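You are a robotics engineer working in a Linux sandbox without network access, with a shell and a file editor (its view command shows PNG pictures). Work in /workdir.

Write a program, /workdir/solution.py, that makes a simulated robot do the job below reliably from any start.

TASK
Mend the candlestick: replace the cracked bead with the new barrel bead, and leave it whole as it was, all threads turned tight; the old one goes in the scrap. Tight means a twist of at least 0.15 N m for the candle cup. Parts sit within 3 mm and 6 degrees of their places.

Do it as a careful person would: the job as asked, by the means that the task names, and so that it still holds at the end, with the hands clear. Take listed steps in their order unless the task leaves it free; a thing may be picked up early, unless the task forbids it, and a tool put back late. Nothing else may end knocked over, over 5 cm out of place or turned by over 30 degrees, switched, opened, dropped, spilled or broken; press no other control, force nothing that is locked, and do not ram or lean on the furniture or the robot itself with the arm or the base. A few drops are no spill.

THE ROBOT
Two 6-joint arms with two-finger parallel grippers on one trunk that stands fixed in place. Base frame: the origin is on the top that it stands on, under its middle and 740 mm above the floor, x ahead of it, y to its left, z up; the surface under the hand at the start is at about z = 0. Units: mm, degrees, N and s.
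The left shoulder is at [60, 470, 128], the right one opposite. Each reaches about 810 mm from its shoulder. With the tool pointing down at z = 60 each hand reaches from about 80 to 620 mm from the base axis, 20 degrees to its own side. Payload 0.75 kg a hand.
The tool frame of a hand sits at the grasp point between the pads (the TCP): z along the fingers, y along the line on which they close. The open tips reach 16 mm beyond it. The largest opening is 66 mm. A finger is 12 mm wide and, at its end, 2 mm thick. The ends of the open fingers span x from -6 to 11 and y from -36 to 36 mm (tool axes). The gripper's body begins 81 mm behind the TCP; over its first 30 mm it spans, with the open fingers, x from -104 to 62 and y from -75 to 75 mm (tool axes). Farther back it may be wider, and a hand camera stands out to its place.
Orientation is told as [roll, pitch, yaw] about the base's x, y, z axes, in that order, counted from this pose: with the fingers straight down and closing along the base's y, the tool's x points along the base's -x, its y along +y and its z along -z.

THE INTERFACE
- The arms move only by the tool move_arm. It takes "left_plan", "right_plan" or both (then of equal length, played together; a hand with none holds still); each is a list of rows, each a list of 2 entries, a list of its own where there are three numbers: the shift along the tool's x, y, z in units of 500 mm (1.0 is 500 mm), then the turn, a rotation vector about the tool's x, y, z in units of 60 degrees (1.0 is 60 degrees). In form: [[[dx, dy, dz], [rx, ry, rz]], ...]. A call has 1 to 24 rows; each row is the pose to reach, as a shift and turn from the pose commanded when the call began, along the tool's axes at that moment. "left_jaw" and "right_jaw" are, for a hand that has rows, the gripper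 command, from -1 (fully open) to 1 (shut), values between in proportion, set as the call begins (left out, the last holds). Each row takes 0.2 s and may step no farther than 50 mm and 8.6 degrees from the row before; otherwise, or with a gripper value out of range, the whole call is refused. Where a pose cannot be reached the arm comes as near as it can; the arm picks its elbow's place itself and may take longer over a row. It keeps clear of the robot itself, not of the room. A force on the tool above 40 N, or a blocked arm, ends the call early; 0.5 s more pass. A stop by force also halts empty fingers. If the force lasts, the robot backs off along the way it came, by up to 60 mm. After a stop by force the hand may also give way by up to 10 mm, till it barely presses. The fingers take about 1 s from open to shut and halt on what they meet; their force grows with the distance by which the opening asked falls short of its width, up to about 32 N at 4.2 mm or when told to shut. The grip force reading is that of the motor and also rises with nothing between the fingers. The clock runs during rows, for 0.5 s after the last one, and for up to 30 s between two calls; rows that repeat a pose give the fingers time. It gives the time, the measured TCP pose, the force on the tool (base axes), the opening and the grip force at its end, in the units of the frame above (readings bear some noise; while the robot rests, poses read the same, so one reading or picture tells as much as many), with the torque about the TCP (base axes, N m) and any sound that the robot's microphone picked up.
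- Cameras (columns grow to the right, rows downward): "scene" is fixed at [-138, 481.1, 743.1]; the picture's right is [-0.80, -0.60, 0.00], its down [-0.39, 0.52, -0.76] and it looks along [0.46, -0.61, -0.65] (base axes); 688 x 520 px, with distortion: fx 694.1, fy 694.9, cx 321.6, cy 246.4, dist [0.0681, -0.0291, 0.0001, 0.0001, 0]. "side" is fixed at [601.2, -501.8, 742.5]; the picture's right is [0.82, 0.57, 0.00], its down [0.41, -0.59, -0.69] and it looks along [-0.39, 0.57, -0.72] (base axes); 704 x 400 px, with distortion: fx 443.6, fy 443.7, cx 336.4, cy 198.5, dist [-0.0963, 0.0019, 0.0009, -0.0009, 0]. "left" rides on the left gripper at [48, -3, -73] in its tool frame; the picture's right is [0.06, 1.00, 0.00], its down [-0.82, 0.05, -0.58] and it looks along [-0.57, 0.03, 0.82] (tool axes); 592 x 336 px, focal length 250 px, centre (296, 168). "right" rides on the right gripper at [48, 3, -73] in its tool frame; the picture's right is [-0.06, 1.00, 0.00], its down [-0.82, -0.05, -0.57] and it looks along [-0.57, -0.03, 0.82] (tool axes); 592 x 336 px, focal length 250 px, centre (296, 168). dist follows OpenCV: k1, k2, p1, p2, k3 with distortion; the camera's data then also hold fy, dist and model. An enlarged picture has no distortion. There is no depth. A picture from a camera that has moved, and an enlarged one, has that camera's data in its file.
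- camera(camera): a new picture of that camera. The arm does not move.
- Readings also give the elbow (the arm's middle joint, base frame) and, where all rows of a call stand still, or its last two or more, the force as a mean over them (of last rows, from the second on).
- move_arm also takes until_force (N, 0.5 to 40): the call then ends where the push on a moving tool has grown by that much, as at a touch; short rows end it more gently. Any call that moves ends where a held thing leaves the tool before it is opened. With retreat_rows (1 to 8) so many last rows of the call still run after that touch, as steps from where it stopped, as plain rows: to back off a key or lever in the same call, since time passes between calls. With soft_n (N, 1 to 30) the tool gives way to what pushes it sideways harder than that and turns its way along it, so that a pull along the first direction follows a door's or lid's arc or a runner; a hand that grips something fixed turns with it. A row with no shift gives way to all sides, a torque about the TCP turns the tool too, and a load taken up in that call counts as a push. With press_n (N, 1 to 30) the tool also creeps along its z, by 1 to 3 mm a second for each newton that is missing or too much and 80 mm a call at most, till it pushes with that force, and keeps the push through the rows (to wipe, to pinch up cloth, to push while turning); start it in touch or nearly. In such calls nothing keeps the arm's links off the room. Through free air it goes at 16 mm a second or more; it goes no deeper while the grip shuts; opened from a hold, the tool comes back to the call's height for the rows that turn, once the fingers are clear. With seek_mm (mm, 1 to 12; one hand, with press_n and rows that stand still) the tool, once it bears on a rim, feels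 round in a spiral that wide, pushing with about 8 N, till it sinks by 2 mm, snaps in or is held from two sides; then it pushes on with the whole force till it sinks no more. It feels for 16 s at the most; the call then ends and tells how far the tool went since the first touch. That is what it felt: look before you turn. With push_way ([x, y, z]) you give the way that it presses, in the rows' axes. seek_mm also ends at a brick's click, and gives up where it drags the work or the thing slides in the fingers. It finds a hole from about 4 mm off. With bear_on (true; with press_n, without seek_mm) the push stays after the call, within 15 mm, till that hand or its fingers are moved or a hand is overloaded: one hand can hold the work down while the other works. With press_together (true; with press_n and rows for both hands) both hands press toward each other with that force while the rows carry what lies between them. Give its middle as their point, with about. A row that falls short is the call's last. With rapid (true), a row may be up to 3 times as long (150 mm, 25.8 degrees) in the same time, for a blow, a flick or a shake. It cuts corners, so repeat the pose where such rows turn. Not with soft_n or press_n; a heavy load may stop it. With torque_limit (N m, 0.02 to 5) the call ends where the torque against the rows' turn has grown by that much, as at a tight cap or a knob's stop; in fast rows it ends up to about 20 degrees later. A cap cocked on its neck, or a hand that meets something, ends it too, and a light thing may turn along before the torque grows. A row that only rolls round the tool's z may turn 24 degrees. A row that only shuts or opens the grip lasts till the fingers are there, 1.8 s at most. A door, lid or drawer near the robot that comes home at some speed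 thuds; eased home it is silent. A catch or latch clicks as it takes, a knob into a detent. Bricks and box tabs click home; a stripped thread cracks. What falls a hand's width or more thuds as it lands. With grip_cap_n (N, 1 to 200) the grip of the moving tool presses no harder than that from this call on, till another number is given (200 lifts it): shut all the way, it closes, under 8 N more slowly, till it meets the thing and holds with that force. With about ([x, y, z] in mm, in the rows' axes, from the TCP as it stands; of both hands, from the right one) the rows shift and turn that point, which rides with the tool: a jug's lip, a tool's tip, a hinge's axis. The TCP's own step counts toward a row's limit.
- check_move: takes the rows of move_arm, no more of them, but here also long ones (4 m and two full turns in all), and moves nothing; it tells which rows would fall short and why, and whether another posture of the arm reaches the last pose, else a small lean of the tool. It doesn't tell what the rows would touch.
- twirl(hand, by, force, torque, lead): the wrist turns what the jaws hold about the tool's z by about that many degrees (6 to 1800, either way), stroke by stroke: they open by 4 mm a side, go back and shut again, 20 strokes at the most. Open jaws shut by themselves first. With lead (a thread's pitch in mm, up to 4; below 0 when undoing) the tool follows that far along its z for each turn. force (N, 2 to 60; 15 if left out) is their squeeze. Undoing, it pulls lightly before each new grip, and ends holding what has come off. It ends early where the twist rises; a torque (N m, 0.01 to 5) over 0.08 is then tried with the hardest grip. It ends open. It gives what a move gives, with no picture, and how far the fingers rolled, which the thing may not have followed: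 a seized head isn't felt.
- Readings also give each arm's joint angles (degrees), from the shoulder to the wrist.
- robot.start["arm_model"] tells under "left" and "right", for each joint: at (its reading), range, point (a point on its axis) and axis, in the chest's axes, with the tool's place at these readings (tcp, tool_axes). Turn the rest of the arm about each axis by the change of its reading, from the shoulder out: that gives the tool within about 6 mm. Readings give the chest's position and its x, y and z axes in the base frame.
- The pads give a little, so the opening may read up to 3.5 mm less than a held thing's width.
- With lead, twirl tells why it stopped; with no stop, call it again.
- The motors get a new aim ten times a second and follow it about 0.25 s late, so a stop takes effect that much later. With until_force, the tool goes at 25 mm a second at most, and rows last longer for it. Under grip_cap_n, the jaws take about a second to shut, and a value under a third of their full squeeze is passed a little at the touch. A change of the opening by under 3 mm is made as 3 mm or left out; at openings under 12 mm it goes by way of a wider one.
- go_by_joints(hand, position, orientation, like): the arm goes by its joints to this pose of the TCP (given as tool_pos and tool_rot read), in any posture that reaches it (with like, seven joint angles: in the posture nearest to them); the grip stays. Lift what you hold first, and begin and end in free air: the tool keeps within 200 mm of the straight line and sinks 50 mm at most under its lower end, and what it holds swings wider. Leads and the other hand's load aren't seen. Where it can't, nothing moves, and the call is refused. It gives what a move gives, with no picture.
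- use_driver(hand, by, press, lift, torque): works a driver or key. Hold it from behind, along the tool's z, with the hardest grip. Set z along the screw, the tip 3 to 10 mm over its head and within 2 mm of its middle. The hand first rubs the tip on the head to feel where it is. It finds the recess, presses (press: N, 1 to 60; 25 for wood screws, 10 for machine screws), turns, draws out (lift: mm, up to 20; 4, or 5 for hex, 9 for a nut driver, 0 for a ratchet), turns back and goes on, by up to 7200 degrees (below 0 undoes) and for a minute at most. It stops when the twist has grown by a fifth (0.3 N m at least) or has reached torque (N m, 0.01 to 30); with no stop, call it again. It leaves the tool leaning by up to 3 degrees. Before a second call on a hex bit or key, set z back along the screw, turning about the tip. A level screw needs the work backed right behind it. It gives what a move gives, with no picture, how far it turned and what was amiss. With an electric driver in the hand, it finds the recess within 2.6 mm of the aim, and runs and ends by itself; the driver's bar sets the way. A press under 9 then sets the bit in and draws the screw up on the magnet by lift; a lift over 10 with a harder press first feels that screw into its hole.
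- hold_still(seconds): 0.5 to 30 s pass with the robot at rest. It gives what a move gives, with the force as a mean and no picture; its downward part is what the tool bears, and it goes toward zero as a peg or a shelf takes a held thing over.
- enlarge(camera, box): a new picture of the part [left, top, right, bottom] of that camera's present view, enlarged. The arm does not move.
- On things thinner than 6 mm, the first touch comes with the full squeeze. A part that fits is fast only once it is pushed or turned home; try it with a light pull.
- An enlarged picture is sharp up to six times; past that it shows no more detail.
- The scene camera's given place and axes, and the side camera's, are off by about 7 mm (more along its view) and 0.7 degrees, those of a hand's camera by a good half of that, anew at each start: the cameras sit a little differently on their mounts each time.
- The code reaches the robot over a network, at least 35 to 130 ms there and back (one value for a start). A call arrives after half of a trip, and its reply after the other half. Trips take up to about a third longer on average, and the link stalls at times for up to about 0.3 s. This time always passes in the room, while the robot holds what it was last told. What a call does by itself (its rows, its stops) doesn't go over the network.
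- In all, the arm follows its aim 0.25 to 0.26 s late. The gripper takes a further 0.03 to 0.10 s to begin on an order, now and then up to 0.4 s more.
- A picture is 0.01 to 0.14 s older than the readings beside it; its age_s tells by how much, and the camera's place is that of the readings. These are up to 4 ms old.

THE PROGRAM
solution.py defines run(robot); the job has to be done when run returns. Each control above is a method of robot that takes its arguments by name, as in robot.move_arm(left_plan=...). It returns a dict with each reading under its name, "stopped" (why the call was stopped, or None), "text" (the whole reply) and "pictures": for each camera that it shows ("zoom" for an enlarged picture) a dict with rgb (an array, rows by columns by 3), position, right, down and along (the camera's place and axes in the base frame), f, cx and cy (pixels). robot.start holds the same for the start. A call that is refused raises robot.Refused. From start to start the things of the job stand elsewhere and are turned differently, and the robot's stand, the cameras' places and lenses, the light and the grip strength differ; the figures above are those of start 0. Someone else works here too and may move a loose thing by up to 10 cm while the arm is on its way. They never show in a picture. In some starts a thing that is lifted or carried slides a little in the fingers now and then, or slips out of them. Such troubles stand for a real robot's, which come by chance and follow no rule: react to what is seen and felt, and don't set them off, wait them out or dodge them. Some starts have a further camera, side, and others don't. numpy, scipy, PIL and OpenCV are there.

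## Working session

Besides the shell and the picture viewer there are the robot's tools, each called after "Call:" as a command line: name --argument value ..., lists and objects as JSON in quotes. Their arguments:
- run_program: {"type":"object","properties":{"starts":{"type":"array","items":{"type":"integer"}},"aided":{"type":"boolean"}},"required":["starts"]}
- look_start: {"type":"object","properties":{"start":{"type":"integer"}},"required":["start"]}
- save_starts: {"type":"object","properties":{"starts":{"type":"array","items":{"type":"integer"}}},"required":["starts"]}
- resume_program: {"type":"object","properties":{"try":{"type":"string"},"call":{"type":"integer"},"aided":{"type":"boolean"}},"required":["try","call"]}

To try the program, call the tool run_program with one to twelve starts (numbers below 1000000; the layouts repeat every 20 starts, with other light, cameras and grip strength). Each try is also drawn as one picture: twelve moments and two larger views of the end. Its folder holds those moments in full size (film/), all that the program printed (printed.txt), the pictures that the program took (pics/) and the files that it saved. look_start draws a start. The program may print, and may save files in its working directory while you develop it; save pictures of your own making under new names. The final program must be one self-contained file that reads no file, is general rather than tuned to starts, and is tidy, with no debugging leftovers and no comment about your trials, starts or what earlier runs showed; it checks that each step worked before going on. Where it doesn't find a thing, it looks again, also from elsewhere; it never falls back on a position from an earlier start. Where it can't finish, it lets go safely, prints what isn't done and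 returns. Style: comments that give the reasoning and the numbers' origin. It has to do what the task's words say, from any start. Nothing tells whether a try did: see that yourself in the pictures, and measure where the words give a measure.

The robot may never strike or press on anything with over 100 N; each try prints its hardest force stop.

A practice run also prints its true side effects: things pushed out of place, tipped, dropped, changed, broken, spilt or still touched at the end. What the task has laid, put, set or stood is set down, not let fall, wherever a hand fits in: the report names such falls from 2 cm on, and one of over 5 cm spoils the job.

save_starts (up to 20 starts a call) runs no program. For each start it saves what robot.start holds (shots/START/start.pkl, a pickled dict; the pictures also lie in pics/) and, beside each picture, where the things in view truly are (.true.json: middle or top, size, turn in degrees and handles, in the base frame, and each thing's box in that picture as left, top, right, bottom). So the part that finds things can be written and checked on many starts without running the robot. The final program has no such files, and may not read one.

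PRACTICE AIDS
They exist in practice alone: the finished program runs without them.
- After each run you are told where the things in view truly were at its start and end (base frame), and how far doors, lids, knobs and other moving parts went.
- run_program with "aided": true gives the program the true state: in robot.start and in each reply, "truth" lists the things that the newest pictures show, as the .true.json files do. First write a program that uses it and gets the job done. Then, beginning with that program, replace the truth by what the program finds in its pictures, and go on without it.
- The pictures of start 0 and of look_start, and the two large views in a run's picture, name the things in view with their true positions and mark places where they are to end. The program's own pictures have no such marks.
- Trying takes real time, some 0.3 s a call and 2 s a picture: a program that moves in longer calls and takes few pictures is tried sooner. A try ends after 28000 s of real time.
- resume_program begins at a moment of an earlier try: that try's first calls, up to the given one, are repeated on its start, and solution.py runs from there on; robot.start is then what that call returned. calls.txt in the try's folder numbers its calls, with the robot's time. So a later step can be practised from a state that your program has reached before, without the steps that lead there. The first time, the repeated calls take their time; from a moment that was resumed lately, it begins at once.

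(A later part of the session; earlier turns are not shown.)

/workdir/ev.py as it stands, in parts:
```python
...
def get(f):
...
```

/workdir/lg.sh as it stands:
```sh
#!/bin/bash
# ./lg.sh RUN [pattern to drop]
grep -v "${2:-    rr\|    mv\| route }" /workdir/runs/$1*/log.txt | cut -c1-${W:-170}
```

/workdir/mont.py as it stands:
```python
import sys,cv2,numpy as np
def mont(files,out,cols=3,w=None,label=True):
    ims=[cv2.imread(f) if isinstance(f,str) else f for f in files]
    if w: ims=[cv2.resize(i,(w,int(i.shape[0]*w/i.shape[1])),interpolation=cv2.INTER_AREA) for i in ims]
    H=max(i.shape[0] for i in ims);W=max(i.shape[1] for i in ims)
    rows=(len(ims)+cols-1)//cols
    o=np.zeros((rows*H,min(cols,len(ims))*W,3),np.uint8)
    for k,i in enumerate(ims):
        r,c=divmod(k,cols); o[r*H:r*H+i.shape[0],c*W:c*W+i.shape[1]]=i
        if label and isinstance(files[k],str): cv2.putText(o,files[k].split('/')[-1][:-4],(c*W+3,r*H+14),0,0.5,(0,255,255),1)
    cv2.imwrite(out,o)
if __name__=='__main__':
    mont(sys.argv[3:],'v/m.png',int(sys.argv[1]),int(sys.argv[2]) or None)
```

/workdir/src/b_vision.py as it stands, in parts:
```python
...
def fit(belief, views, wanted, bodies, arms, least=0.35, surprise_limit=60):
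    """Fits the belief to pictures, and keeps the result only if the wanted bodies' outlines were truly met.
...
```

```bash
cd /workdir; W=150 ./lg.sh 048_start92 '    rr\|    mv\|route\|twist\|stroke' | awk '/put the cracked bead/{p=1} p' | grep -v "BAD .* s[0-9][0-9][0-9]" | awk '/BAD/{split($0,a,"BAD "); split(a[2],b,"[/ ]"); if (b[1]/b[2]<0.45) next} {print}' | head -150
```

```text
[192 288] ===== put the cracked bead in the scrap
[192 288] plan cracked bead right 29 [412.0 104.0   4.0]
[194 291]   fit [48] r ok 106/137 41/48 s7 stick [350.2 -95.4  -0.0] 0.0 e[-5 -5  0] t0;  bead [350.4 -95.2  73.9] 0.0 e[-5 -5  0] t0
[196 295] reached cracked bead [ 0.2 -0.3  0.4]
[199 301]   fit [49] r ok 109/125 s3  bead [349.6 -93.8 195.9] 0.8 e[-5 -5  0] t0
[199 301] held cracked bead [1.3 0.2 0.9] 29.39
[201 305]   fit [50] r ok 67/122 s5  bead [413.6 105.7  33.1] 0.5 e[ 1 -3 -1] t1
[201 305] held cracked bead [-0.2  0.3  2.4] 29.72
[202 305] tray 169 0
[204 309] down cracked bead [-0.7 -1.0  0.1]
[207 312]   fit [51] r ok 71/125 s11  bead [412.4 101.7   4.0] 0.0 e[ 0 -2  0] t0
[207 312] ===== put on the new bead
[207 312] plan new bead right 29 None
[209 316]   fit [] r BAD 29/52 s75  bead [321.7 118.3   0.0] 0.0 e[1 5 0] t0
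[209 316] SETBACK the new bead is not where it was
[209 316] ===== take stock
[216 322]   fit [53, 54, 55, 56] ssrl ok 331/519 s19 stick [351.0 -93.4  -0.0] 0.0
[226 329]   fit [] ssrl BAD 202/369 s73  bead [310.3 101.5  11.9] 77.8 e[ 0 -1  0] t0
[226 329]   fit [] ssrl BAD 191/365 s78  bead [326.5 101.7   5.0] 47.5 e[-1 -2  0] t0
[226 329]   fit [] ssrl BAD 223/359 s82  bead [324.8 110.8   0.3] 18.4 e[-1 -1  0] t0
[226 329]   fit [] ssrl BAD 244/367 s89  bead [320.2 114.5  -0.1] 10.8 e[-1 -1  0] t0
[226 329]   fit [] ssrl BAD 245/365 s94  bead [320.5 114.3   0.1] 10.4 e[-1 -1  0] t0
[226 329]   fit [] ssrl BAD 220/364 s90  bead [317.3 126.3   8.6] 65.3 e[-1  0  0] t0
[258 375]   fit [65, 66, 67, 68] ssrl ok 221/367 s10  bead [319.5 103.8   3.5] 33.5 e[-3 -1  1] t0
[258 375] way 0.60 0.00 [319.5 103.8   3.5] 33.48 98.47
[258 375]   fit [] ssrl BAD 235/364 s88  bead [321.1 113.0  -0.7] 7.0 e[-1 -1 -1] t0
[258 375]   fit [] ssrl BAD 241/363 s89  bead [320.7 115.4   1.1] 15.6 e[-1 -2  1] t0
[258 375]   fit [] ssrl BAD 216/364 s90  bead [316.9 126.2   9.2] 67.1 e[-1  0  0] t0
[258 375]   fit [] ssrl BAD 219/367 s89  bead [307.7 119.8  12.0] 78.5 e[-1 -2  0] t0
[258 375]   fit [69, 70, 71, 72] ssrl ok 224/367 s3  bead [319.1 104.2   3.2] 33.4 e[-3 -1  1] t0
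[258 375] way 0.61 0.00 [319.1 104.2   3.2] 33.44 98.31
[258 375]   fit [73, 74, 75, 76] ssrl ok 210/367 s19  bead [319.8 111.9  -0.1] 3.5 e[-2 -1  0] t0
[258 375] way 0.57 0.28 [319.8 111.9  -0.1] 3.46 172.60
[258 375] lies new bead [318.9 112.0  15.0] 0.00 0.00
[258 375] ===== put on the new bead
[258 375] plan new bead right 29 None
[261 387]   fit [77] r ok 104/128 s1  bead [318.9 112.5   0.0] 0.0 e[-2  0  0] t0
[263 391] reached new bead [1.1 0.3 0.7]
[266 394]   fit [78] r ok 101/132 s4  bead [321.6 108.7  37.4] 0.5 e[-3 -2  1] t0
[266 394] held new bead [ 2.8  0.0 -2.1] 29.64
[271 402]   fit [79, 80] lr ok 87/96 98/128 s2 stick [350.2 -92.6  -0.0] 0.0 e[-5 -3  0] t0;  bead [349.8 -93.9 194.6] 0.1 e[-5 -3  1] t0
[275 407] aimed new bead [ -0.4   1.2 183.0]
[278 410]   fit [81, 82] lr ok 100/107 108/130 s3 stick [350.1 -93.0  -0.0] 0.0 e[-5 -3  0] t0;  bead [349.4 -93.0 167.4] 0.6 e[-5 -3  1] t1
[278 410] entered new bead True [ -0.6   0.0 167.4] 0.63
[280 415] seated new bead [-0.2  0.4 -0.3]
[284 419]   fit [83, 84] lr ok 238/275 70/80 s4 stick [349.9 -93.3  -0.0] 0.0 e[-5 -3  0] t0;  bead [350.1 -92.5  73.8] 0.2 e[-5 -3  0] t0
[284 419] left new bead True [ 0.2  0.8 -0.2]
[284 419] ===== put on the spacer
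[284 419] plan spacer right 15 None
[287 425] SETBACK the spacer is not where it was
[287 425] ===== take stock
[294 430]   fit [86, 87, 88, 89] ssrl ok 352/606 s15 stick [350.4 -92.5  -0.0] 0.0
[304 436]   fit [90, 91, 92] srl ok 192/250 s3  bead [ 327.6 -247.5    7.6] 6.1 e[-6 -4  2] t0
[304 436] way 0.77 0.37 [ 327.6 -247.5    7.6] 6.09 -93.23
[304 436]   fit [93, 94, 95] srl ok 183/245 s24  bead [ 323.5 -242.6   12.4] 54.0 e[-5 -4  2] t0
[304 436] way 0.75 0.00 [ 323.5 -242.6   12.4] 54.03 -50.91
[304 436]   fit [] srl BAD 118/234 s11  bead [ 319.3 -256.6   12.1] 70.1 e[-8 -5  0] t0
[304 436]   fit [] srl BAD 172/248 s19  bead [ 325.7 -253.8   25.3] 145.7 e[-6 -3  1] t0
[304 436]   fit [96, 97, 98] srl ok 178/245 s17  bead [ 332.5 -256.2   24.0] 124.5 e[-5 -4  2] t0
[304 436] way 0.73 0.00 [ 332.5 -256.2   24.0] 124.54 117.79
[304 436]   fit [99, 100, 101] srl ok 181/246 s13  bead [ 332.7 -256.3   23.7] 122.6 e[-5 -4  2] t0
[304 436] way 0.74 0.00 [ 332.7 -256.3   23.7] 122.57 118.82
[304 436]   fit [102, 103, 104] srl ok 178/244 s17  bead [ 332.6 -256.3   23.7] 122.5 e[-5 -4  2] t0
[304 436] way 0.73 0.00 [ 332.6 -256.3   23.7] 122.51 118.00
[304 436]   fit [105, 106, 107] srl ok 204/250 s15  bead [ 327.6 -247.2    7.8] 7.5 e[-6 -4  2] t0
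[304 436] way 0.82 0.36 [ 327.6 -247.2    7.8] 7.49 -88.24
[304 436]   fit [108, 109, 110] srl ok 192/250 s17  bead [ 327.5 -247.5    7.8] 6.6 e[-6 -4  2] t0
[304 436] way 0.77 0.37 [ 327.5 -247.5    7.8] 6.56 -85.42
[304 436]   fit [111, 112, 113] srl ok 189/250 s16  bead [ 327.9 -247.8    7.8] 4.9 e[-6 -4  2] t0
[304 436] way 0.76 0.39 [ 327.9 -247.8    7.8] 4.90 -112.79
[304 436]   fit [114, 115, 116] srl ok 210/250 s16  bead [ 328.3 -247.6    7.8] 6.5 e[-6 -4  2] t0
[304 436] way 0.84 0.38 [ 328.3 -247.6    7.8] 6.46 -125.75
[304 436]   fit [117, 118, 119] srl ok 190/250 s16  bead [ 327.7 -247.8    7.7] 4.7 e[-6 -4  2] t0
[304 436] way 0.76 0.39 [ 327.7 -247.8    7.7] 4.67 -102.38
[304 436]   fit [120, 121, 122] srl ok 195/251 s15  bead [ 327.8 -247.8    7.7] 4.3 e[-6 -3  2] t0
[304 436] way 0.78 0.39 [ 327.8 -247.8    7.7] 4.28 -101.16
[304 436]   fit [123, 124, 125] srl ok 197/251 s13  bead [ 327.9 -247.4    7.7] 6.9 e[-6 -4  2] t0
[304 436] way 0.78 0.37 [ 327.9 -247.4    7.7] 6.86 -103.52
[304 436]   fit [126, 127, 128] srl ok 200/251 s12  bead [ 328.3 -247.5    7.7] 5.7 e[-6 -3  2] t0
[304 436] way 0.80 0.39 [ 328.3 -247.5    7.7] 5.65 -120.33
[304 436]   fit [129, 130, 131] srl ok 195/250 s10  bead [ 327.7 -246.9    7.7] 8.5 e[-6 -3  2] t0
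[304 436] way 0.78 0.36 [ 327.7 -246.9    7.7] 8.46 -87.02
[304 436]   fit [132, 133, 134] srl ok 189/249 s5  bead [ 328.4 -243.0    8.3] 31.1 e[-6 -3  1] t0
[304 436] way 0.76 0.00 [ 328.4 -243.0    8.3] 31.13 -96.95
[304 436]   fit [135, 136, 137] srl ok 183/246 s8  bead [ 324.5 -241.6   12.8] 56.7 e[-5 -4  2] t0
[304 436] way 0.74 0.00 [ 324.5 -241.6   12.8] 56.70 -60.98
[304 436]   fit [138, 139, 140] srl ok 178/246 s11  bead [ 324.6 -241.6   12.7] 56.8 e[-5 -4  2] t0
[304 436] way 0.72 0.00 [ 324.6 -241.6   12.7] 56.83 -61.36
[304 436]   fit [141, 142, 143] srl ok 200/251 s2  bead [ 327.9 -247.7    8.1] 5.8 e[-6 -4  2] t0
[304 436] way 0.80 0.38 [ 327.9 -247.7    8.1] 5.80 -111.76
[304 436]   fit [144, 145, 146] srl ok 194/250 s6  bead [ 327.6 -248.2    8.3] 2.9 e[-7 -4  2] t0
[304 436] way 0.78 0.39 [ 327.6 -248.2    8.3] 2.88 -100.32
[304 436] lies purple bead [ 327.6 -248.6   16.0] 0.00 0.00
[316 458]   fit [147, 148, 149] srl ok 226/240 s1 pacer [ 286.3 -294.2    7.4] 2.3 e[-8 -2  1] t0
[316 458] way 0.94 0.40 [ 286.3 -294.2    7.4] 2.26 -69.40
[316 458]   fit [] srl BAD 107/204 s19 pacer [ 279.3 -289.2   14.0] 90.0 e[-10  -1   2] t0
[316 458]   fit [] srl BAD 147/225 s24 pacer [ 283.8 -294.9   10.3] 33.9 e[-7 -3  3] t0
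[316 458]   fit [] srl BAD 148/232 s17 pacer [ 287.9 -299.0   16.2] 118.1 e[-8 -2  1] t0
[316 458]   fit [] srl BAD 150/231 s9 pacer [ 288.0 -299.1   15.9] 115.2 e[-8 -2  1] t0
[316 458]   fit [] srl BAD 154/231 s9 pacer [ 287.8 -299.0   15.6] 113.7 e[-8 -2  1] t0
[316 458]   fit [] srl BAD 112/204 s7 pacer [ 289.0 -296.1   13.3] 87.6 e[-10  -1   2] t0
[316 458]   fit [150, 151, 152] srl ok 229/240 s15 pacer [ 286.4 -294.2    7.7] 2.2 e[-8 -2  2] t0
[316 458] way 0.95 0.40 [ 286.4 -294.2    7.7] 2.18 -63.26
[316 458]   fit [153, 154, 155] srl ok 228/239 s15 pacer [ 286.3 -294.2    7.7] 3.0 e[-8 -2  2] t0
[316 458] way 0.95 0.40 [ 286.3 -294.2    7.7] 3.03 -64.79
[316 458]   fit [156, 157, 158] srl ok 224/239 s15 pacer [ 286.3 -294.2    7.7] 2.6 e[-8 -2  2] t0
[316 458] way 0.94 0.40 [ 286.3 -294.2    7.7] 2.62 -59.72
[316 458]   fit [159, 160, 161] srl ok 226/239 s15 pacer [ 286.3 -294.2    7.7] 2.7 e[-8 -2  2] t0
[316 458] way 0.95 0.40 [ 286.3 -294.2    7.7] 2.65 -47.27
[316 458]   fit [162, 163, 164] srl ok 225/240 s16 pacer [ 286.3 -294.3    7.7] 2.0 e[-8 -2  2] t0
[316 458] way 0.94 0.40 [ 286.3 -294.3    7.7] 2.04 -52.39
[316 458]   fit [165, 166, 167] srl ok 227/240 s15 pacer [ 286.4 -294.3    7.7] 1.7 e[-8 -2  2] t0
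[316 458] way 0.95 0.40 [ 286.4 -294.3    7.7] 1.71 -65.66
[316 458]   fit [168, 169, 170] srl ok 228/240 s15 pacer [ 286.4 -294.3    7.7] 2.0 e[-8 -2  2] t0
[316 458] way 0.95 0.40 [ 286.4 -294.3    7.7] 2.02 -72.67
[316 458]   fit [171, 172, 173] srl ok 224/239 s14 pacer [ 286.5 -294.3    7.6] 1.1 e[-8 -2  2] t0
[316 458] way 0.94 0.40 [ 286.5 -294.3    7.6] 1.12 -88.93
[316 458]   fit [] srl BAD 152/232 s13 pacer [ 284.8 -288.7   10.8] 66.0 e[-8 -2  1] t0
[316 458]   fit [] srl BAD 157/231 s6 pacer [ 284.7 -288.5   10.7] 66.5 e[-8 -2  1] t0
[316 458]   fit [] srl BAD 154/231 s6 pacer [ 284.5 -288.5   10.7] 65.8 e[-8 -2  1] t0
[316 458]   fit [] srl BAD 141/230 s12 pacer [ 284.8 -288.7   10.9] 67.0 e[-7 -2  1] t0
[316 458]   fit [174, 175, 176] srl ok 228/240 s0 pacer [ 286.4 -294.2    7.7] 2.2 e[-8 -2  2] t0
[316 458] way 0.95 0.40 [ 286.4 -294.2    7.7] 2.18 -67.90
[316 458]   fit [177, 178, 179] srl ok 228/240 s1 pacer [ 286.4 -294.3    7.7] 1.5 e[-8 -2  2] t0
[316 458] way 0.95 0.40 [ 286.4 -294.3    7.7] 1.48 -69.85
[316 458] lies spacer [ 286.5 -294.5   12.0] 0.00 0.00
[316 458] ===== put on the spacer
[316 458] plan spacer right 15 None
[319 473]   fit [180] r ok 111/119 s5 pacer [ 285.8 -293.6    6.0] 0.0 e[-8 -2  0] t0
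[322 478] reached spacer [-0.5 -1.0 -0.2]
[325 482]   fit [181] r ok 100/115 s1 pacer [ 285.0 -295.4   36.1] 1.6 e[-8 -1 -1] t1
[325 482] held spacer [ 0.1 -0.0  1.2] 15.99
[330 490]   fit [182, 183] lr ok 179/214 92/96 s6 stick [350.5 -91.9  -0.0] 0.0 e[-5 -2  0] t0; pacer [351.4 -92.6 194.6] 0.9 e[-6 -3  1] t1
[334 495] aimed spacer [  0.6   0.3 180.4]
[337 497]   fit [184, 185] lr ok 196/234 90/93 s3 stick [350.6 -91.8  -0.0] 0.0 e[-4 -2  0] t0; pacer [350.5 -91.7 174.7] 0.7 e[-6 -3  1] t2
[337 497] entered spacer True [ -0.1   0.2 174.7] 0.73
[340 500]   fit [186, 187] lr ok 166/193 89/92 s2 stick [350.8 -92.0  -0.0] 0.0 e[-4 -2  0] t0; pacer [352.0 -91.6 196.7] 1.4 e[-5 -3  1] t3
[344 505] aimed spacer [ -0.9  -0.7 180.7]
[347 507]   fit [188, 189] lr ok 223/269 92/94 s2 stick [350.7 -92.1  -0.0] 0.0 e[-4 -2  0] t0; pacer [351.3 -92.5 166.0] 0.6 e[-5 -2  0] t2
[347 507] entered spacer True [  0.6  -0.5 166.0] 0.62
[349 512] seated spacer [-0.0 -0.5  0.6]
[353 516]   fit [190, 191] lr ok 304/346 59/61 s6 stick [350.5 -92.1  -0.0] 0.0 e[-4 -2  0] t0; pacer [351.5 -91.9 103.5] 0.4 e[-5 -2 -1] t0
[353 516] left spacer True [ 0.9  0.2 -0.5]
[353 516] ===== put on the orange bead
[353 516] plan orange bead right 15 None
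[355 520]   fit [192] r ok 124/127 s11  bead [ 326.8 -321.6    6.0] 0.0 e[-9 -4  0] t0
[357 524] reached orange bead [-0.8 -0.3 -0.1]
[360 528]   fit [193] r ok 116/131 s1  bead [ 325.7 -322.4   36.3] 0.1 e[-8 -3  0] t0
[360 528] held orange bead [-0.1 -0.1  0.7] 14.94
[363 532]   fit [194, 195] lr ok 205/235 96/113 s9 stick [350.8 -92.6  -0.0] 0.0 e[-4 -3  0] t0;  bead [351.3 -91.7 193.4] 0.6 e[-5 -4  1] t1
```

```bash
cd /workdir && W=150 ./lg.sh 048_start92 '    rr\|    mv\|route\|twist\|stroke' | sed -n '1,16p'; echo ...; W=150 ./lg.sh 048_start92 '    rr\|    mv\|route\|twist\|stroke' | awk '/check the work/{p=1} p' | awk '/BAD/{split($0,a,"BAD "); split(a[2],b,"[/ ]"); if (b[1]/b[2]<0.45 && n++>5) next} {print}' | head -40; ls runs/048_start92/fits | sed -n '36,50p' | tr '\n' ' '
```

```text
[0 0] ===== look over the table
[3 2]   fit [1] s ok 270/327 s8 stick [358.1 -94.9  -0.0] 0.0 e[ 3 -5  0] t0
[6 8]   fingers 2 right True 0.69 0 [-0.1  0.1  0.1] [-0.5 -1.1  7.4]
[7 8]   fit [3] r ok 154/202 s6 stick [348.6 -93.8  -0.0] 0.0 e[-6 -4  0] t0
[9 12]   fit [4] r ok 199/236 s7 stick [344.9 -94.0  -0.0] 0.0 e[-10  -4   0] t0
[11 16]   fit [5] r ok 175/206 s3 stick [345.9 -93.2  -0.0] 0.0 e[-9 -3  0] t0
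[14 23]   fit [6] r ok 170/209 s7 stick [345.5 -93.6  -0.0] 0.0 e[-10  -4   0] t0
[16 26]   fit [7] r ok 182/246 s3 stick [345.8 -93.9  -0.0] 0.0 e[-9 -4  0] t0
[19 34]   fingers 8 left True 0.72 0 [ 0.0  0.1 -0.0] [ 2.8 -0.5 -0.3]
[20 34]   fit [9] l ok 156/194 s1 stick [347.2 -95.0  -0.0] 0.0 e[-8 -5  0] t0
[22 38]   fit [10] l ok 171/205 s1 stick [347.9 -95.6  -0.0] 0.0 e[-7 -6  0] t0
[25 45]   fit [11] l ok 172/204 s1 stick [348.5 -96.2  -0.0] 0.0 e[-7 -6  0] t0
[30 50]   fit [12, 13] ss ok 97/218 s7 stick [349.0 -95.4  -0.0] 0.0
[30 50] rectangle [240.0 200.0] [ 340.0 -312.0    0.0] 0.8180002
[30 50] rectangle [110.0  90.0] None 0.62
[34 50] rectangle [110.0  90.0] None 0.62
...
[509 723] ===== check the work
[511 729]   fit [231] l ok 190/216 24/27 27/31 11/11 16/23 8/8 18/22 s8 stick [350.4 -92.5  -0.0] 0.0 e[-5 -3  0] t0; e cup [350.3 -92.4 167.6] 0.2 e[
[511 729] final candle cup 0.19 -0.40
[511 729] final drip pan 1.07 -0.13
[511 729] final purple bead 1.06 0.02
[511 729] final orange bead 0.77 0.23
[511 729] final spacer 0.91 -0.55
[511 729] final new bead 0.71 -0.32
[515 732]   fit [232, 233, 234] ssl BAD 164/388 s73  bead [410.2 101.3   4.0] 0.0 e[-2 -3  0] t0
[515 732]   fit [] ssl BAD 161/391 s29  bead [410.1  99.5   4.0] 0.0 e[-2 -4  0] t0
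[515 732] SETBACK the cracked bead is not seen in the scrap
[515 732] ===== take stock
[522 736]   fit [235, 236, 237, 238] ssrl ok 527/896 s27 stick [350.5 -92.0  -0.0] 0.0
[532 743]   fit [239, 240, 241, 242] ssrl BAD 140/362 s20  bead [410.0  98.8   3.1] 4.0 e[-2 -4 -1] t0
[532 743]   fit [] ssrl BAD 95/360 s18  bead [396.4  95.0  19.1] 95.2 e[-2 -4 -1] t0
[532 743]   fit [] ssrl BAD 94/362 s32  bead [398.1  92.5  15.2] 80.4 e[-1 -4 -1] t0
[532 743]   fit [] ssrl BAD 121/360 s22  bead [406.7  85.2  22.8] 103.6 e[-3 -4  0] t0
[548 786]   fit [245, 246, 247] srl BAD 150/277 s10  bead [409.7  99.9   3.5] 1.9 e[-2 -4 -1] t0
[548 786]   fit [] srl BAD 129/272 s8  bead [396.6  94.1  18.6] 87.2 e[-2 -3  0] t0
[548 786]   fit [] srl BAD 137/273 s6  bead [396.4  94.6  18.5] 86.6 e[-2 -3  0] t0
[548 786]   fit [] srl BAD 127/278 s27  bead [400.9  86.9  20.0] 91.3 e[-4 -4  1] t0
[548 786]   fit [] srl BAD 142/274 s18  bead [411.8  92.5  31.9] 144.1 e[-2 -3  1] t0
[548 786]   fit [] srl BAD 146/277 s8  bead [421.6  90.7  15.4] 75.6 e[-1 -3  0] t0
[548 786]   fit [] srl BAD 149/278 s7  bead [421.8  90.9  15.7] 77.6 e[-1 -3  0] t0
[548 786]   fit [] srl BAD 126/276 s7  bead [398.5  94.5  14.6] 71.2 e[-1 -2  0] t0
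[548 786]   fit [] srl BAD 144/278 s15  bead [420.6  90.3  14.2] 70.7 e[-1 -3  0] t0
[548 786]   fit [] srl BAD 135/277 s16  bead [408.9 110.4   8.1] 38.8 e[-2 -3  1] t0
[548 786]   fit [] srl BAD 127/272 s7  bead [411.8 112.8  12.8] 58.5 e[-2 -4  2] t0
[548 786]   fit [] srl BAD 142/275 s9  bead [407.5 109.3   7.4] 34.7 e[-2 -3  1] t0
[548 786]   fit [] srl BAD 134/276 s7  bead [407.0 109.4   7.6] 35.7 e[-2 -3  1] t0
[548 786]   fit [] srl BAD 133/277 s10  bead [406.4 108.9   7.6] 35.0 e[-2 -3  1] t0
[564 810]   fit [248, 249, 250] srl BAD 145/278 s6  bead [409.7  99.6   3.5] 2.9 e[-2 -4  0] t0
[564 810]   fit [] srl BAD 126/276 s7  bead [396.2  97.2  16.0] 77.7 e[-2 -2  0] t0
[564 810]   fit [] srl BAD 138/276 s8  bead [396.6  94.4  19.1] 89.3 e[-2 -3  0] t0
[564 810]   fit [] srl BAD 142/275 s18  bead [406.8  85.8  23.5] 104.4 e[-3 -4  1] t0
[564 810]   fit [] srl BAD 144/276 s17  bead [410.9  92.0  31.7] 142.4 e[-2 -3  1] t0
[564 810]   fit [] srl BAD 141/278 s7  bead [421.1  90.1  14.7] 73.1 e[-1 -3  0] t0
[564 810]   fit [] srl BAD 150/279 s6  bead [422.2  90.9  15.8] 77.6 e[-1 -3  0] t0
[564 810]   fit [] srl BAD 138/276 s14  bead [406.9 109.4   7.8] 36.5 e[-2 -3  1] t0
[564 810]   fit [] srl BAD 130/274 s7  bead [399.6  93.3  14.4] 70.8 e[-1 -2  0] t0
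039.pkl 040.pkl 041.pkl 042.pkl 043.pkl 044.pkl 045.pkl 046.pkl 047.pkl 048.pkl 049.pkl 050.pkl 051.pkl 052.pkl 053.pkl 
```

```bash
cd /workdir && cat > t30.py <<'E'
import ev,sys,numpy as np
G=ev.G
for f in sys.argv[1:]:
    s,views,w,o=ev.get(f); x0=s.belief.x.copy(); sd=np.sqrt(np.diag(s.belief.cov)); rec={}
    def note(k,*a):
        if k=='fit': rec.update(x=s.belief.x.copy(),met=a[5],sur=a[6])
    G['note']=note
    o['surprise_limit']=1e9; s.fit(views,w,**o)
    names={}
    for a in s.arms:
        for k in 'offsets bending stand mount remainder'.split():
            for i,j in enumerate(getattr(a,k)): names[j]='%s.%s%d'%(a.name[0],k[:3],i)
    for c in s.fixed+[s.stick]+s.parts:
        for i,j in enumerate(c.slots): names[j]='%s%d'%(c.name[:5],i)
    z=(rec['x']-x0)/sd
    print(f[5:],'s%.0f'%rec['sur'],[tuple(m.astype(int).tolist()) for m in rec['met'].values()],' '.join('%s:%.1f'%(names[j],z[j]) for j in np.argsort(-abs(z))[:9]))
    for v in views:
        s2,v2,w2,o2=ev.get(f); s=s2; s.fit([v2[views.index(v)]],w2,surprise_limit=1e9); print('     ',v.camera.name,'s%.0f'%rec['sur'],[tuple(m.astype(int).tolist()) for m in rec['met'].values()])
E
ls runs/048_start92/fits | tail -12 | tr '\n' ' '; python3 t30.py runs/048_start92/fits/{052,057,232}.pkl; W=150 ./lg.sh 048_start92 '    rr\|    mv\|route\|twist\|stroke' | sed -n '14,24p'; python3 mont.py 5 380 runs/048_start92/dbg/{012,013,050,051,052,057,058,059,060,232,233,234,239,241,242}.jpg
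```

```text
230.pkl 231.pkl 232.pkl 235.pkl 239.pkl 243.pkl 245.pkl 248.pkl 251.pkl 254.pkl 256.pkl 260.pkl 048_start92/fits/052.pkl s19 [(6, 116)] side0:3.5 new b4:3.0 side5:-2.2 side2:-2.2 new b3:1.4 side4:-1.1 r.rem5:-0.8 side1:0.8 crack3:-0.8
      right s19 [(6, 116)]
048_start92/fits/057.pkl s207 [(256, 366)] side0:12.4 side4:-10.4 side5:-7.7 side1:-6.6 side3:-4.9 scene2:-1.6 r.rem0:-1.4 candl4:1.3 drip 4:1.2
      scene s8 [(103, 115)]
      side s28 [(72, 81)]
      right s1 [(70, 79)]
      left s0 [(67, 81)]
048_start92/fits/232.pkl s74 [(164, 389)] scene0:2.8 r.off2:-1.8 r.ben1:-1.5 crack4:-1.5 r.ben4:1.4 candl0:1.3 r.off4:1.3 r.sta0:-1.2 r.mou1:-1.1
      scene s74 [(82, 168)]
      side s0 [(0, 107)]
      left s11 [(84, 114)]
[30 50] rectangle [240.0 200.0] [ 340.0 -312.0    0.0] 0.8180002
[30 50] rectangle [110.0  90.0] None 0.62
[34 50] rectangle [110.0  90.0] None 0.62
[40 57] rectangle [110.0  90.0] [412.0 104.0   0.0] 0.8789776
[41 57]   fit [14] r BAD 0/78 s0  bead [446.9 154.6   4.0] 0.0 e[126  42   4] t0
[42 57]   fit [15] l BAD 0/77 s0  bead [327.3 -23.1   0.0] 0.0 e[   6 -136    0] t0
[43 57]   fit [16] s ok 65/85 s28  bead [296.9  66.6  -0.0] 0.0 e[-24 -46   0] t0
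[43 57] ===== unscrew the candle cup
[43 57] lean 0 160.00
[47 66]   fit [17] r ok 200/245 44/64 s18 stick [350.8 -94.7   0.0] 0.0 e[-4 -5  0] t0; e cup [350.8 -94.6 168.4] 0.0 e[-4 -5  0] t0
[49 70] reached candle cup [-0.3 -0.5  0.8]
```

View /workdir/v/m.png

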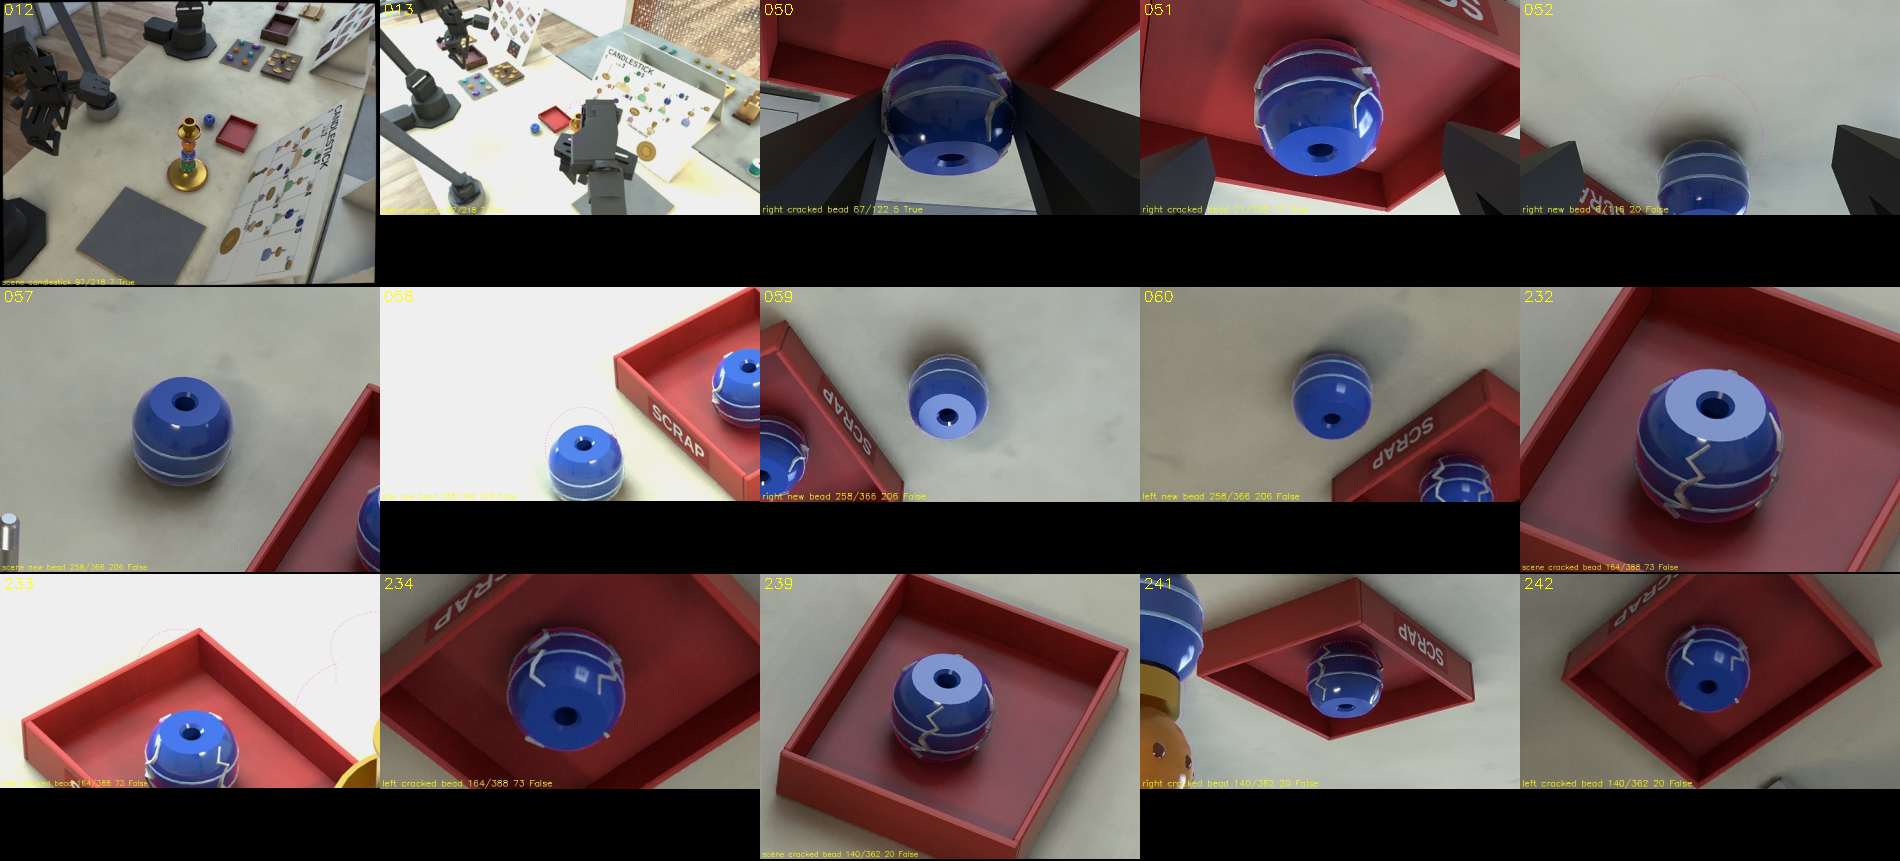

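```bash
cd /workdir && echo 94; W=130 ./lg.sh 048_start94 '    rr\|    mv\|route\|twist\|stroke' | awk '/unscrew/{p=1} /take off the candle/{exit} p' | grep -v " l[r]* ok" | head -60; echo; W=130 ./lg.sh 048_start94 '    rr\|    mv\|route\|twist\|fit' | grep stroke | sed -n '1,12p'
```

```text
94
[31 50] ===== unscrew the candle cup
[31 50] lean 40 60
[35 61]   fit [15] r ok 161/217 50/69 s10 stick [354.3  13.4  -0.0] 0.0 e[-1  3  0] t0; e cup [354.1  13.6 168.0] 0.1 e[-1  4  0] 
[40 68] reached candle cup [ 2.2 -3.3  0.1]
[134 245]   fit [42] r ok 146/179 51/71 s14 stick [357.9  12.1  -0.0] 0.0 e[1 2 0] t0; e cup [358.5  13.8 169.9] 0.2 e[ 2  4 -2] t
[134 245] rise 1.90 4.00
[134 245] lean 40 60
[135 245]   fit [43] r ok 150/184 53/73 s10 stick [357.9  12.0  -0.0] 0.0 e[1 2 0] t0; e cup [358.6  13.6 169.9] 0.2 e[ 2  4 -2] t
[141 254] reached candle cup [-0.4 -0.3  2.9]
[201 366]   fit [60] r ok 135/162 53/74 s13 stick [359.1  12.5  -0.0] 0.0 e[2 3 0] t0; e cup [359.9  14.1 169.8] 0.2 e[ 2  3 -2] t
[201 366] rise 1.82 4.00
[201 366] lean 40 60
[202 366]   fit [61] r ok 139/168 53/77 s11 stick [359.2  12.5  -0.0] 0.0 e[2 3 0] t0; e cup [360.0  14.2 169.8] 0.2 e[ 2  3 -2] t
[204 370] reached candle cup [-0.0 -0.2  1.2]
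[263 482]   fit [78] r ok 146/176 54/70 s8 stick [359.9  13.0  -0.0] 0.0 e[2 2 0] t0; e cup [360.3  14.4 169.7] 0.1 e[ 3  4 -2] t0
[263 482] rise 1.70 4.00
[263 482] lean 40 60
[264 482]   fit [79] r ok 146/182 51/72 s6 stick [360.0  13.1  -0.0] 0.0 e[2 2 0] t0; e cup [360.4  14.3 169.7] 0.2 e[ 3  4 -2] t0
[269 490] reached candle cup [-0.4 -0.2 -0.4]
[328 601]   fit [96] r ok 143/179 51/71 s11 stick [360.6  13.3  -0.0] 0.0 e[3 2 0] t0; e cup [361.2  14.9 169.9] 0.2 e[ 3  4 -2] t
[328 601] rise 1.87 4.00
[328 601] lean 40 60
[329 601]   fit [97] r ok 149/184 52/73 s10 stick [360.6  13.3  -0.0] 0.0 e[3 2 0] t0; e cup [361.2  14.9 169.9] 0.2 e[ 3  4 -2] t
[333 607] reached candle cup [0.5 0.2 0.2]
[393 721]   fit [114] r ok 137/163 50/71 s9 stick [361.6  13.4  -0.0] 0.0 e[4 2 0] t0; e cup [362.2  14.8 169.7] 0.2 e[ 4  4 -2] t
[393 721] rise 1.68 4.00
[393 721] SETBACK the cup does not come loose
[393 721] ===== take stock
[402 731]   fit [115, 116, 117, 118] ssrl ok 788/949 s60 stick [361.2  14.2  -0.0] 0.0
[402 731] ===== unscrew the candle cup
[402 731] lean 40 60
[406 742]   fit [119] r ok 145/169 60/78 s1 stick [361.2  13.9  -0.0] 0.0 e[3 3 0] t0; e cup [361.1  13.6 172.0] 0.2 e[3 3 0] t0
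[408 745] reached candle cup [-0.2  0.2 -0.0]
[469 862]   fit [136] r ok 148/165 63/74 s2 stick [361.9  13.9  -0.0] 0.0 e[4 3 0] t0; e cup [362.2  14.7 171.5] 0.1 e[4 4 0] t0
[469 862] rise 3.51 4.00
[469 862] lean 40 60
[470 862]   fit [137] r ok 145/168 57/74 s0 stick [361.9  13.9  -0.0] 0.0 e[4 3 0] t0; e cup [362.4  14.9 171.5] 0.1 e[ 4  4 -1] t
[472 866] reached candle cup [-0.0  0.5 -0.0]
[510 936]   fit [148] r ok 141/163 60/78 s0 stick [361.9  14.2  -0.0] 0.0 e[4 3 0] t0; e cup [361.9  14.3 171.8] 0.1 e[4 3 0] t0
[510 936] rise 3.82 4.00

[43 71] stroke [354.5  12.8  -0.0] [ 0.9 -0.4 -1.7] 0.52 0.00
[50 84] stroke [355.2  12.8  -0.0] [-0.6 -0.6  0.1] 0.23 0.33
[57 97] stroke [355.6  12.9  -0.0] [-0.6  1.3  0.7] 0.22 0.67
[64 111] stroke [355.7  12.9  -0.0] [ 0.5 -0.1 -0.2] 0.07 1.00
[71 124] stroke [355.8  12.8  -0.0] [0.0 0.6 0.1] 0.16 1.34
[78 138] stroke [355.8  12.9  -0.0] [-0.3  0.1 -0.1] 0.11 1.67
[85 151] stroke [355.8  13.0  -0.0] [ 0.5 -0.5  0.0] 0.24 2.01
[92 165] stroke [356.0  13.0  -0.0] [-0.2  0.4 -0.5] 0.12 2.34
[99 178] stroke [356.2  13.0  -0.0] [ 0.0 -0.4 -0.9] 0.11 2.68
[106 191] stroke [356.5  13.0  -0.0] [-0.1 -0.3 -0.2] 0.05 3.01
[113 205] stroke [356.6  13.1  -0.0] [ 0.5 -0.3 -0.1] 0.16 3.35
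[120 219] stroke [356.8  13.1  -0.0] [0.1 0.2 0.2] 0.30 3.68
```

```bash
cd /workdir && for r in 214 94; do echo $r; W=130 ./lg.sh 048_start$r '    rr\|    mv\|route\|fit' | awk '/screw the candle cup tight/{p=1} p' | awk '/twist/{printf "%s ", $5; t=1; next} /stroke/{printf "| "; next} {if(t)print ""; t=0; print}' | head -40; done
```

```text
214
[469 767] ===== screw the candle cup tight
[469 767] lean 40 60
[473 773] reached candle cup [ 0.2 -0.3  0.4]
| | | | | | [520 856] rise 0.14 0.37
[520 856] lean 20 30
[524 863] reached candle cup [-0.5 -0.3  0.8]
| 0.02 0.06 0.12 0.11 0.10 | 0.07 0.06 0.08 0.09 0.16 | -0.02 0.03 0.10 0.03 0.13 | 0.05 0.11 0.11 0.14 0.16 | 0.04 0.04 0.04 0.05 0.17 | -0.00 0.10 0.08 0.07 0.10 | 0.05 0.11 0.06 0.09 0.10 | -0.06 0.02 0.05 0.06 0.07 | 0.01 0.05 0.09 0.07 0.10 | 0.03 0.09 0.14 0.07 0.15 | 0.04 0.07 0.20 0.03 0.19 | 0.02 
[655 1006] rise -0.32 0.00
[655 1006] SETBACK the cup does not get tight
[655 1006] ===== take stock
[664 1016] ===== screw the candle cup tight
[664 1016] lean 40 60
[671 1029] reached candle cup [0.1 1.2 0.7]
[674 1031] rise -1.61 0.00
[674 1031] lean 20 30
[678 1037] reached candle cup [ 0.5 -0.8 -0.5]
| -0.01 0.10 0.09 0.14 0.24 | 0.12 0.22 0.30 0.32 0.25 | 0.20 0.24 0.38 0.40 0.38 
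[714 1076] rise -0.51 0.00
[714 1076] ===== check the work
[716 1080] final candle cup 0.14 -0.27
[716 1080] final drip pan 0.76 -0.14
[716 1080] final purple bead 0.79 -0.14
[716 1080] final orange bead 0.57 0.06
[716 1080] final spacer 0.97 -0.47
[716 1080] final new bead 1.06 -0.17
[723 1083] tray 175 1
[723 1083] tray 173 2
[723 1083] tray 172 6
94
[812 1438] ===== screw the candle cup tight
[812 1438] lean 40 60
[816 1444] reached candle cup [ 0.3 -0.1 -0.6]
| | | | | | | | | | | [898 1594] rise -1.94 0.32
[898 1594] lean 20 30
[902 1600] reached candle cup [-0.2  0.5  0.2]
| 0.03 0.04 0.22 0.07 0.20 | 0.04 0.07 0.23 0.22 0.30 | 0.06 0.14 0.31 0.32 0.40 | 0.22 
[945 1647] rise -0.55 0.00
[945 1647] ===== check the work
[947 1651] final candle cup 0.10 -0.17
[947 1651] final drip pan 0.57 -0.03
[947 1651] final purple bead 0.86 -0.08
[947 1651] final orange bead 0.53 0.12
[947 1651] final spacer 0.66 -0.08
[947 1651] final new bead 0.88 -0.21
[954 1654] tray 185 6
[954 1654] tray 173 2
[954 1654] tray 170 4
```

```bash
cd /workdir && ls && wc -l src/*.py && md5sum final_041.py solution.py
```

```text
__pycache__
bad
e.py
e_old1.py
ed.py
ev.py
fin.py
final_037.py
final_038.py
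final_041.py
fit005.pkl
fit005b.pkl
kin.py
lg.sh
lib0.py
mk.sh
mont.py
pics
runs
sc.sh
shots
solution.py
src
src_bak_021
src_bak_027
src_bak_032
src_bak_036
src_bak_042
src_old
start0
t1.py
t10.py
t11.py
t12.py
t13.py
t14.py
t15.py
t16.py
t17.py
t18.py
t19.py
t2.py
t20.py
t21.py
t22.py
t23.py
t24.py
t25.py
t26.py
t27.py
t28.py
t29.py
t3.py
t30.py
t4.py
t5.py
t5b.py
t6.py
t7.py
t8.py
tl.py
tplan.py
v
vis0.py
   284 src/a_geom.py
   373 src/b_vision.py
    89 src/b_wplan.py
   293 src/c_arm.py
   416 src/d_bench.py
   105 src/dev.py
   647 src/e_job.py
    34 src/exp.py
  2241 total
d3dd0edc1143245344bf3579f117b772  final_041.py
1f325d5dc8230da55b52b83b04d9f5f7  solution.py
```

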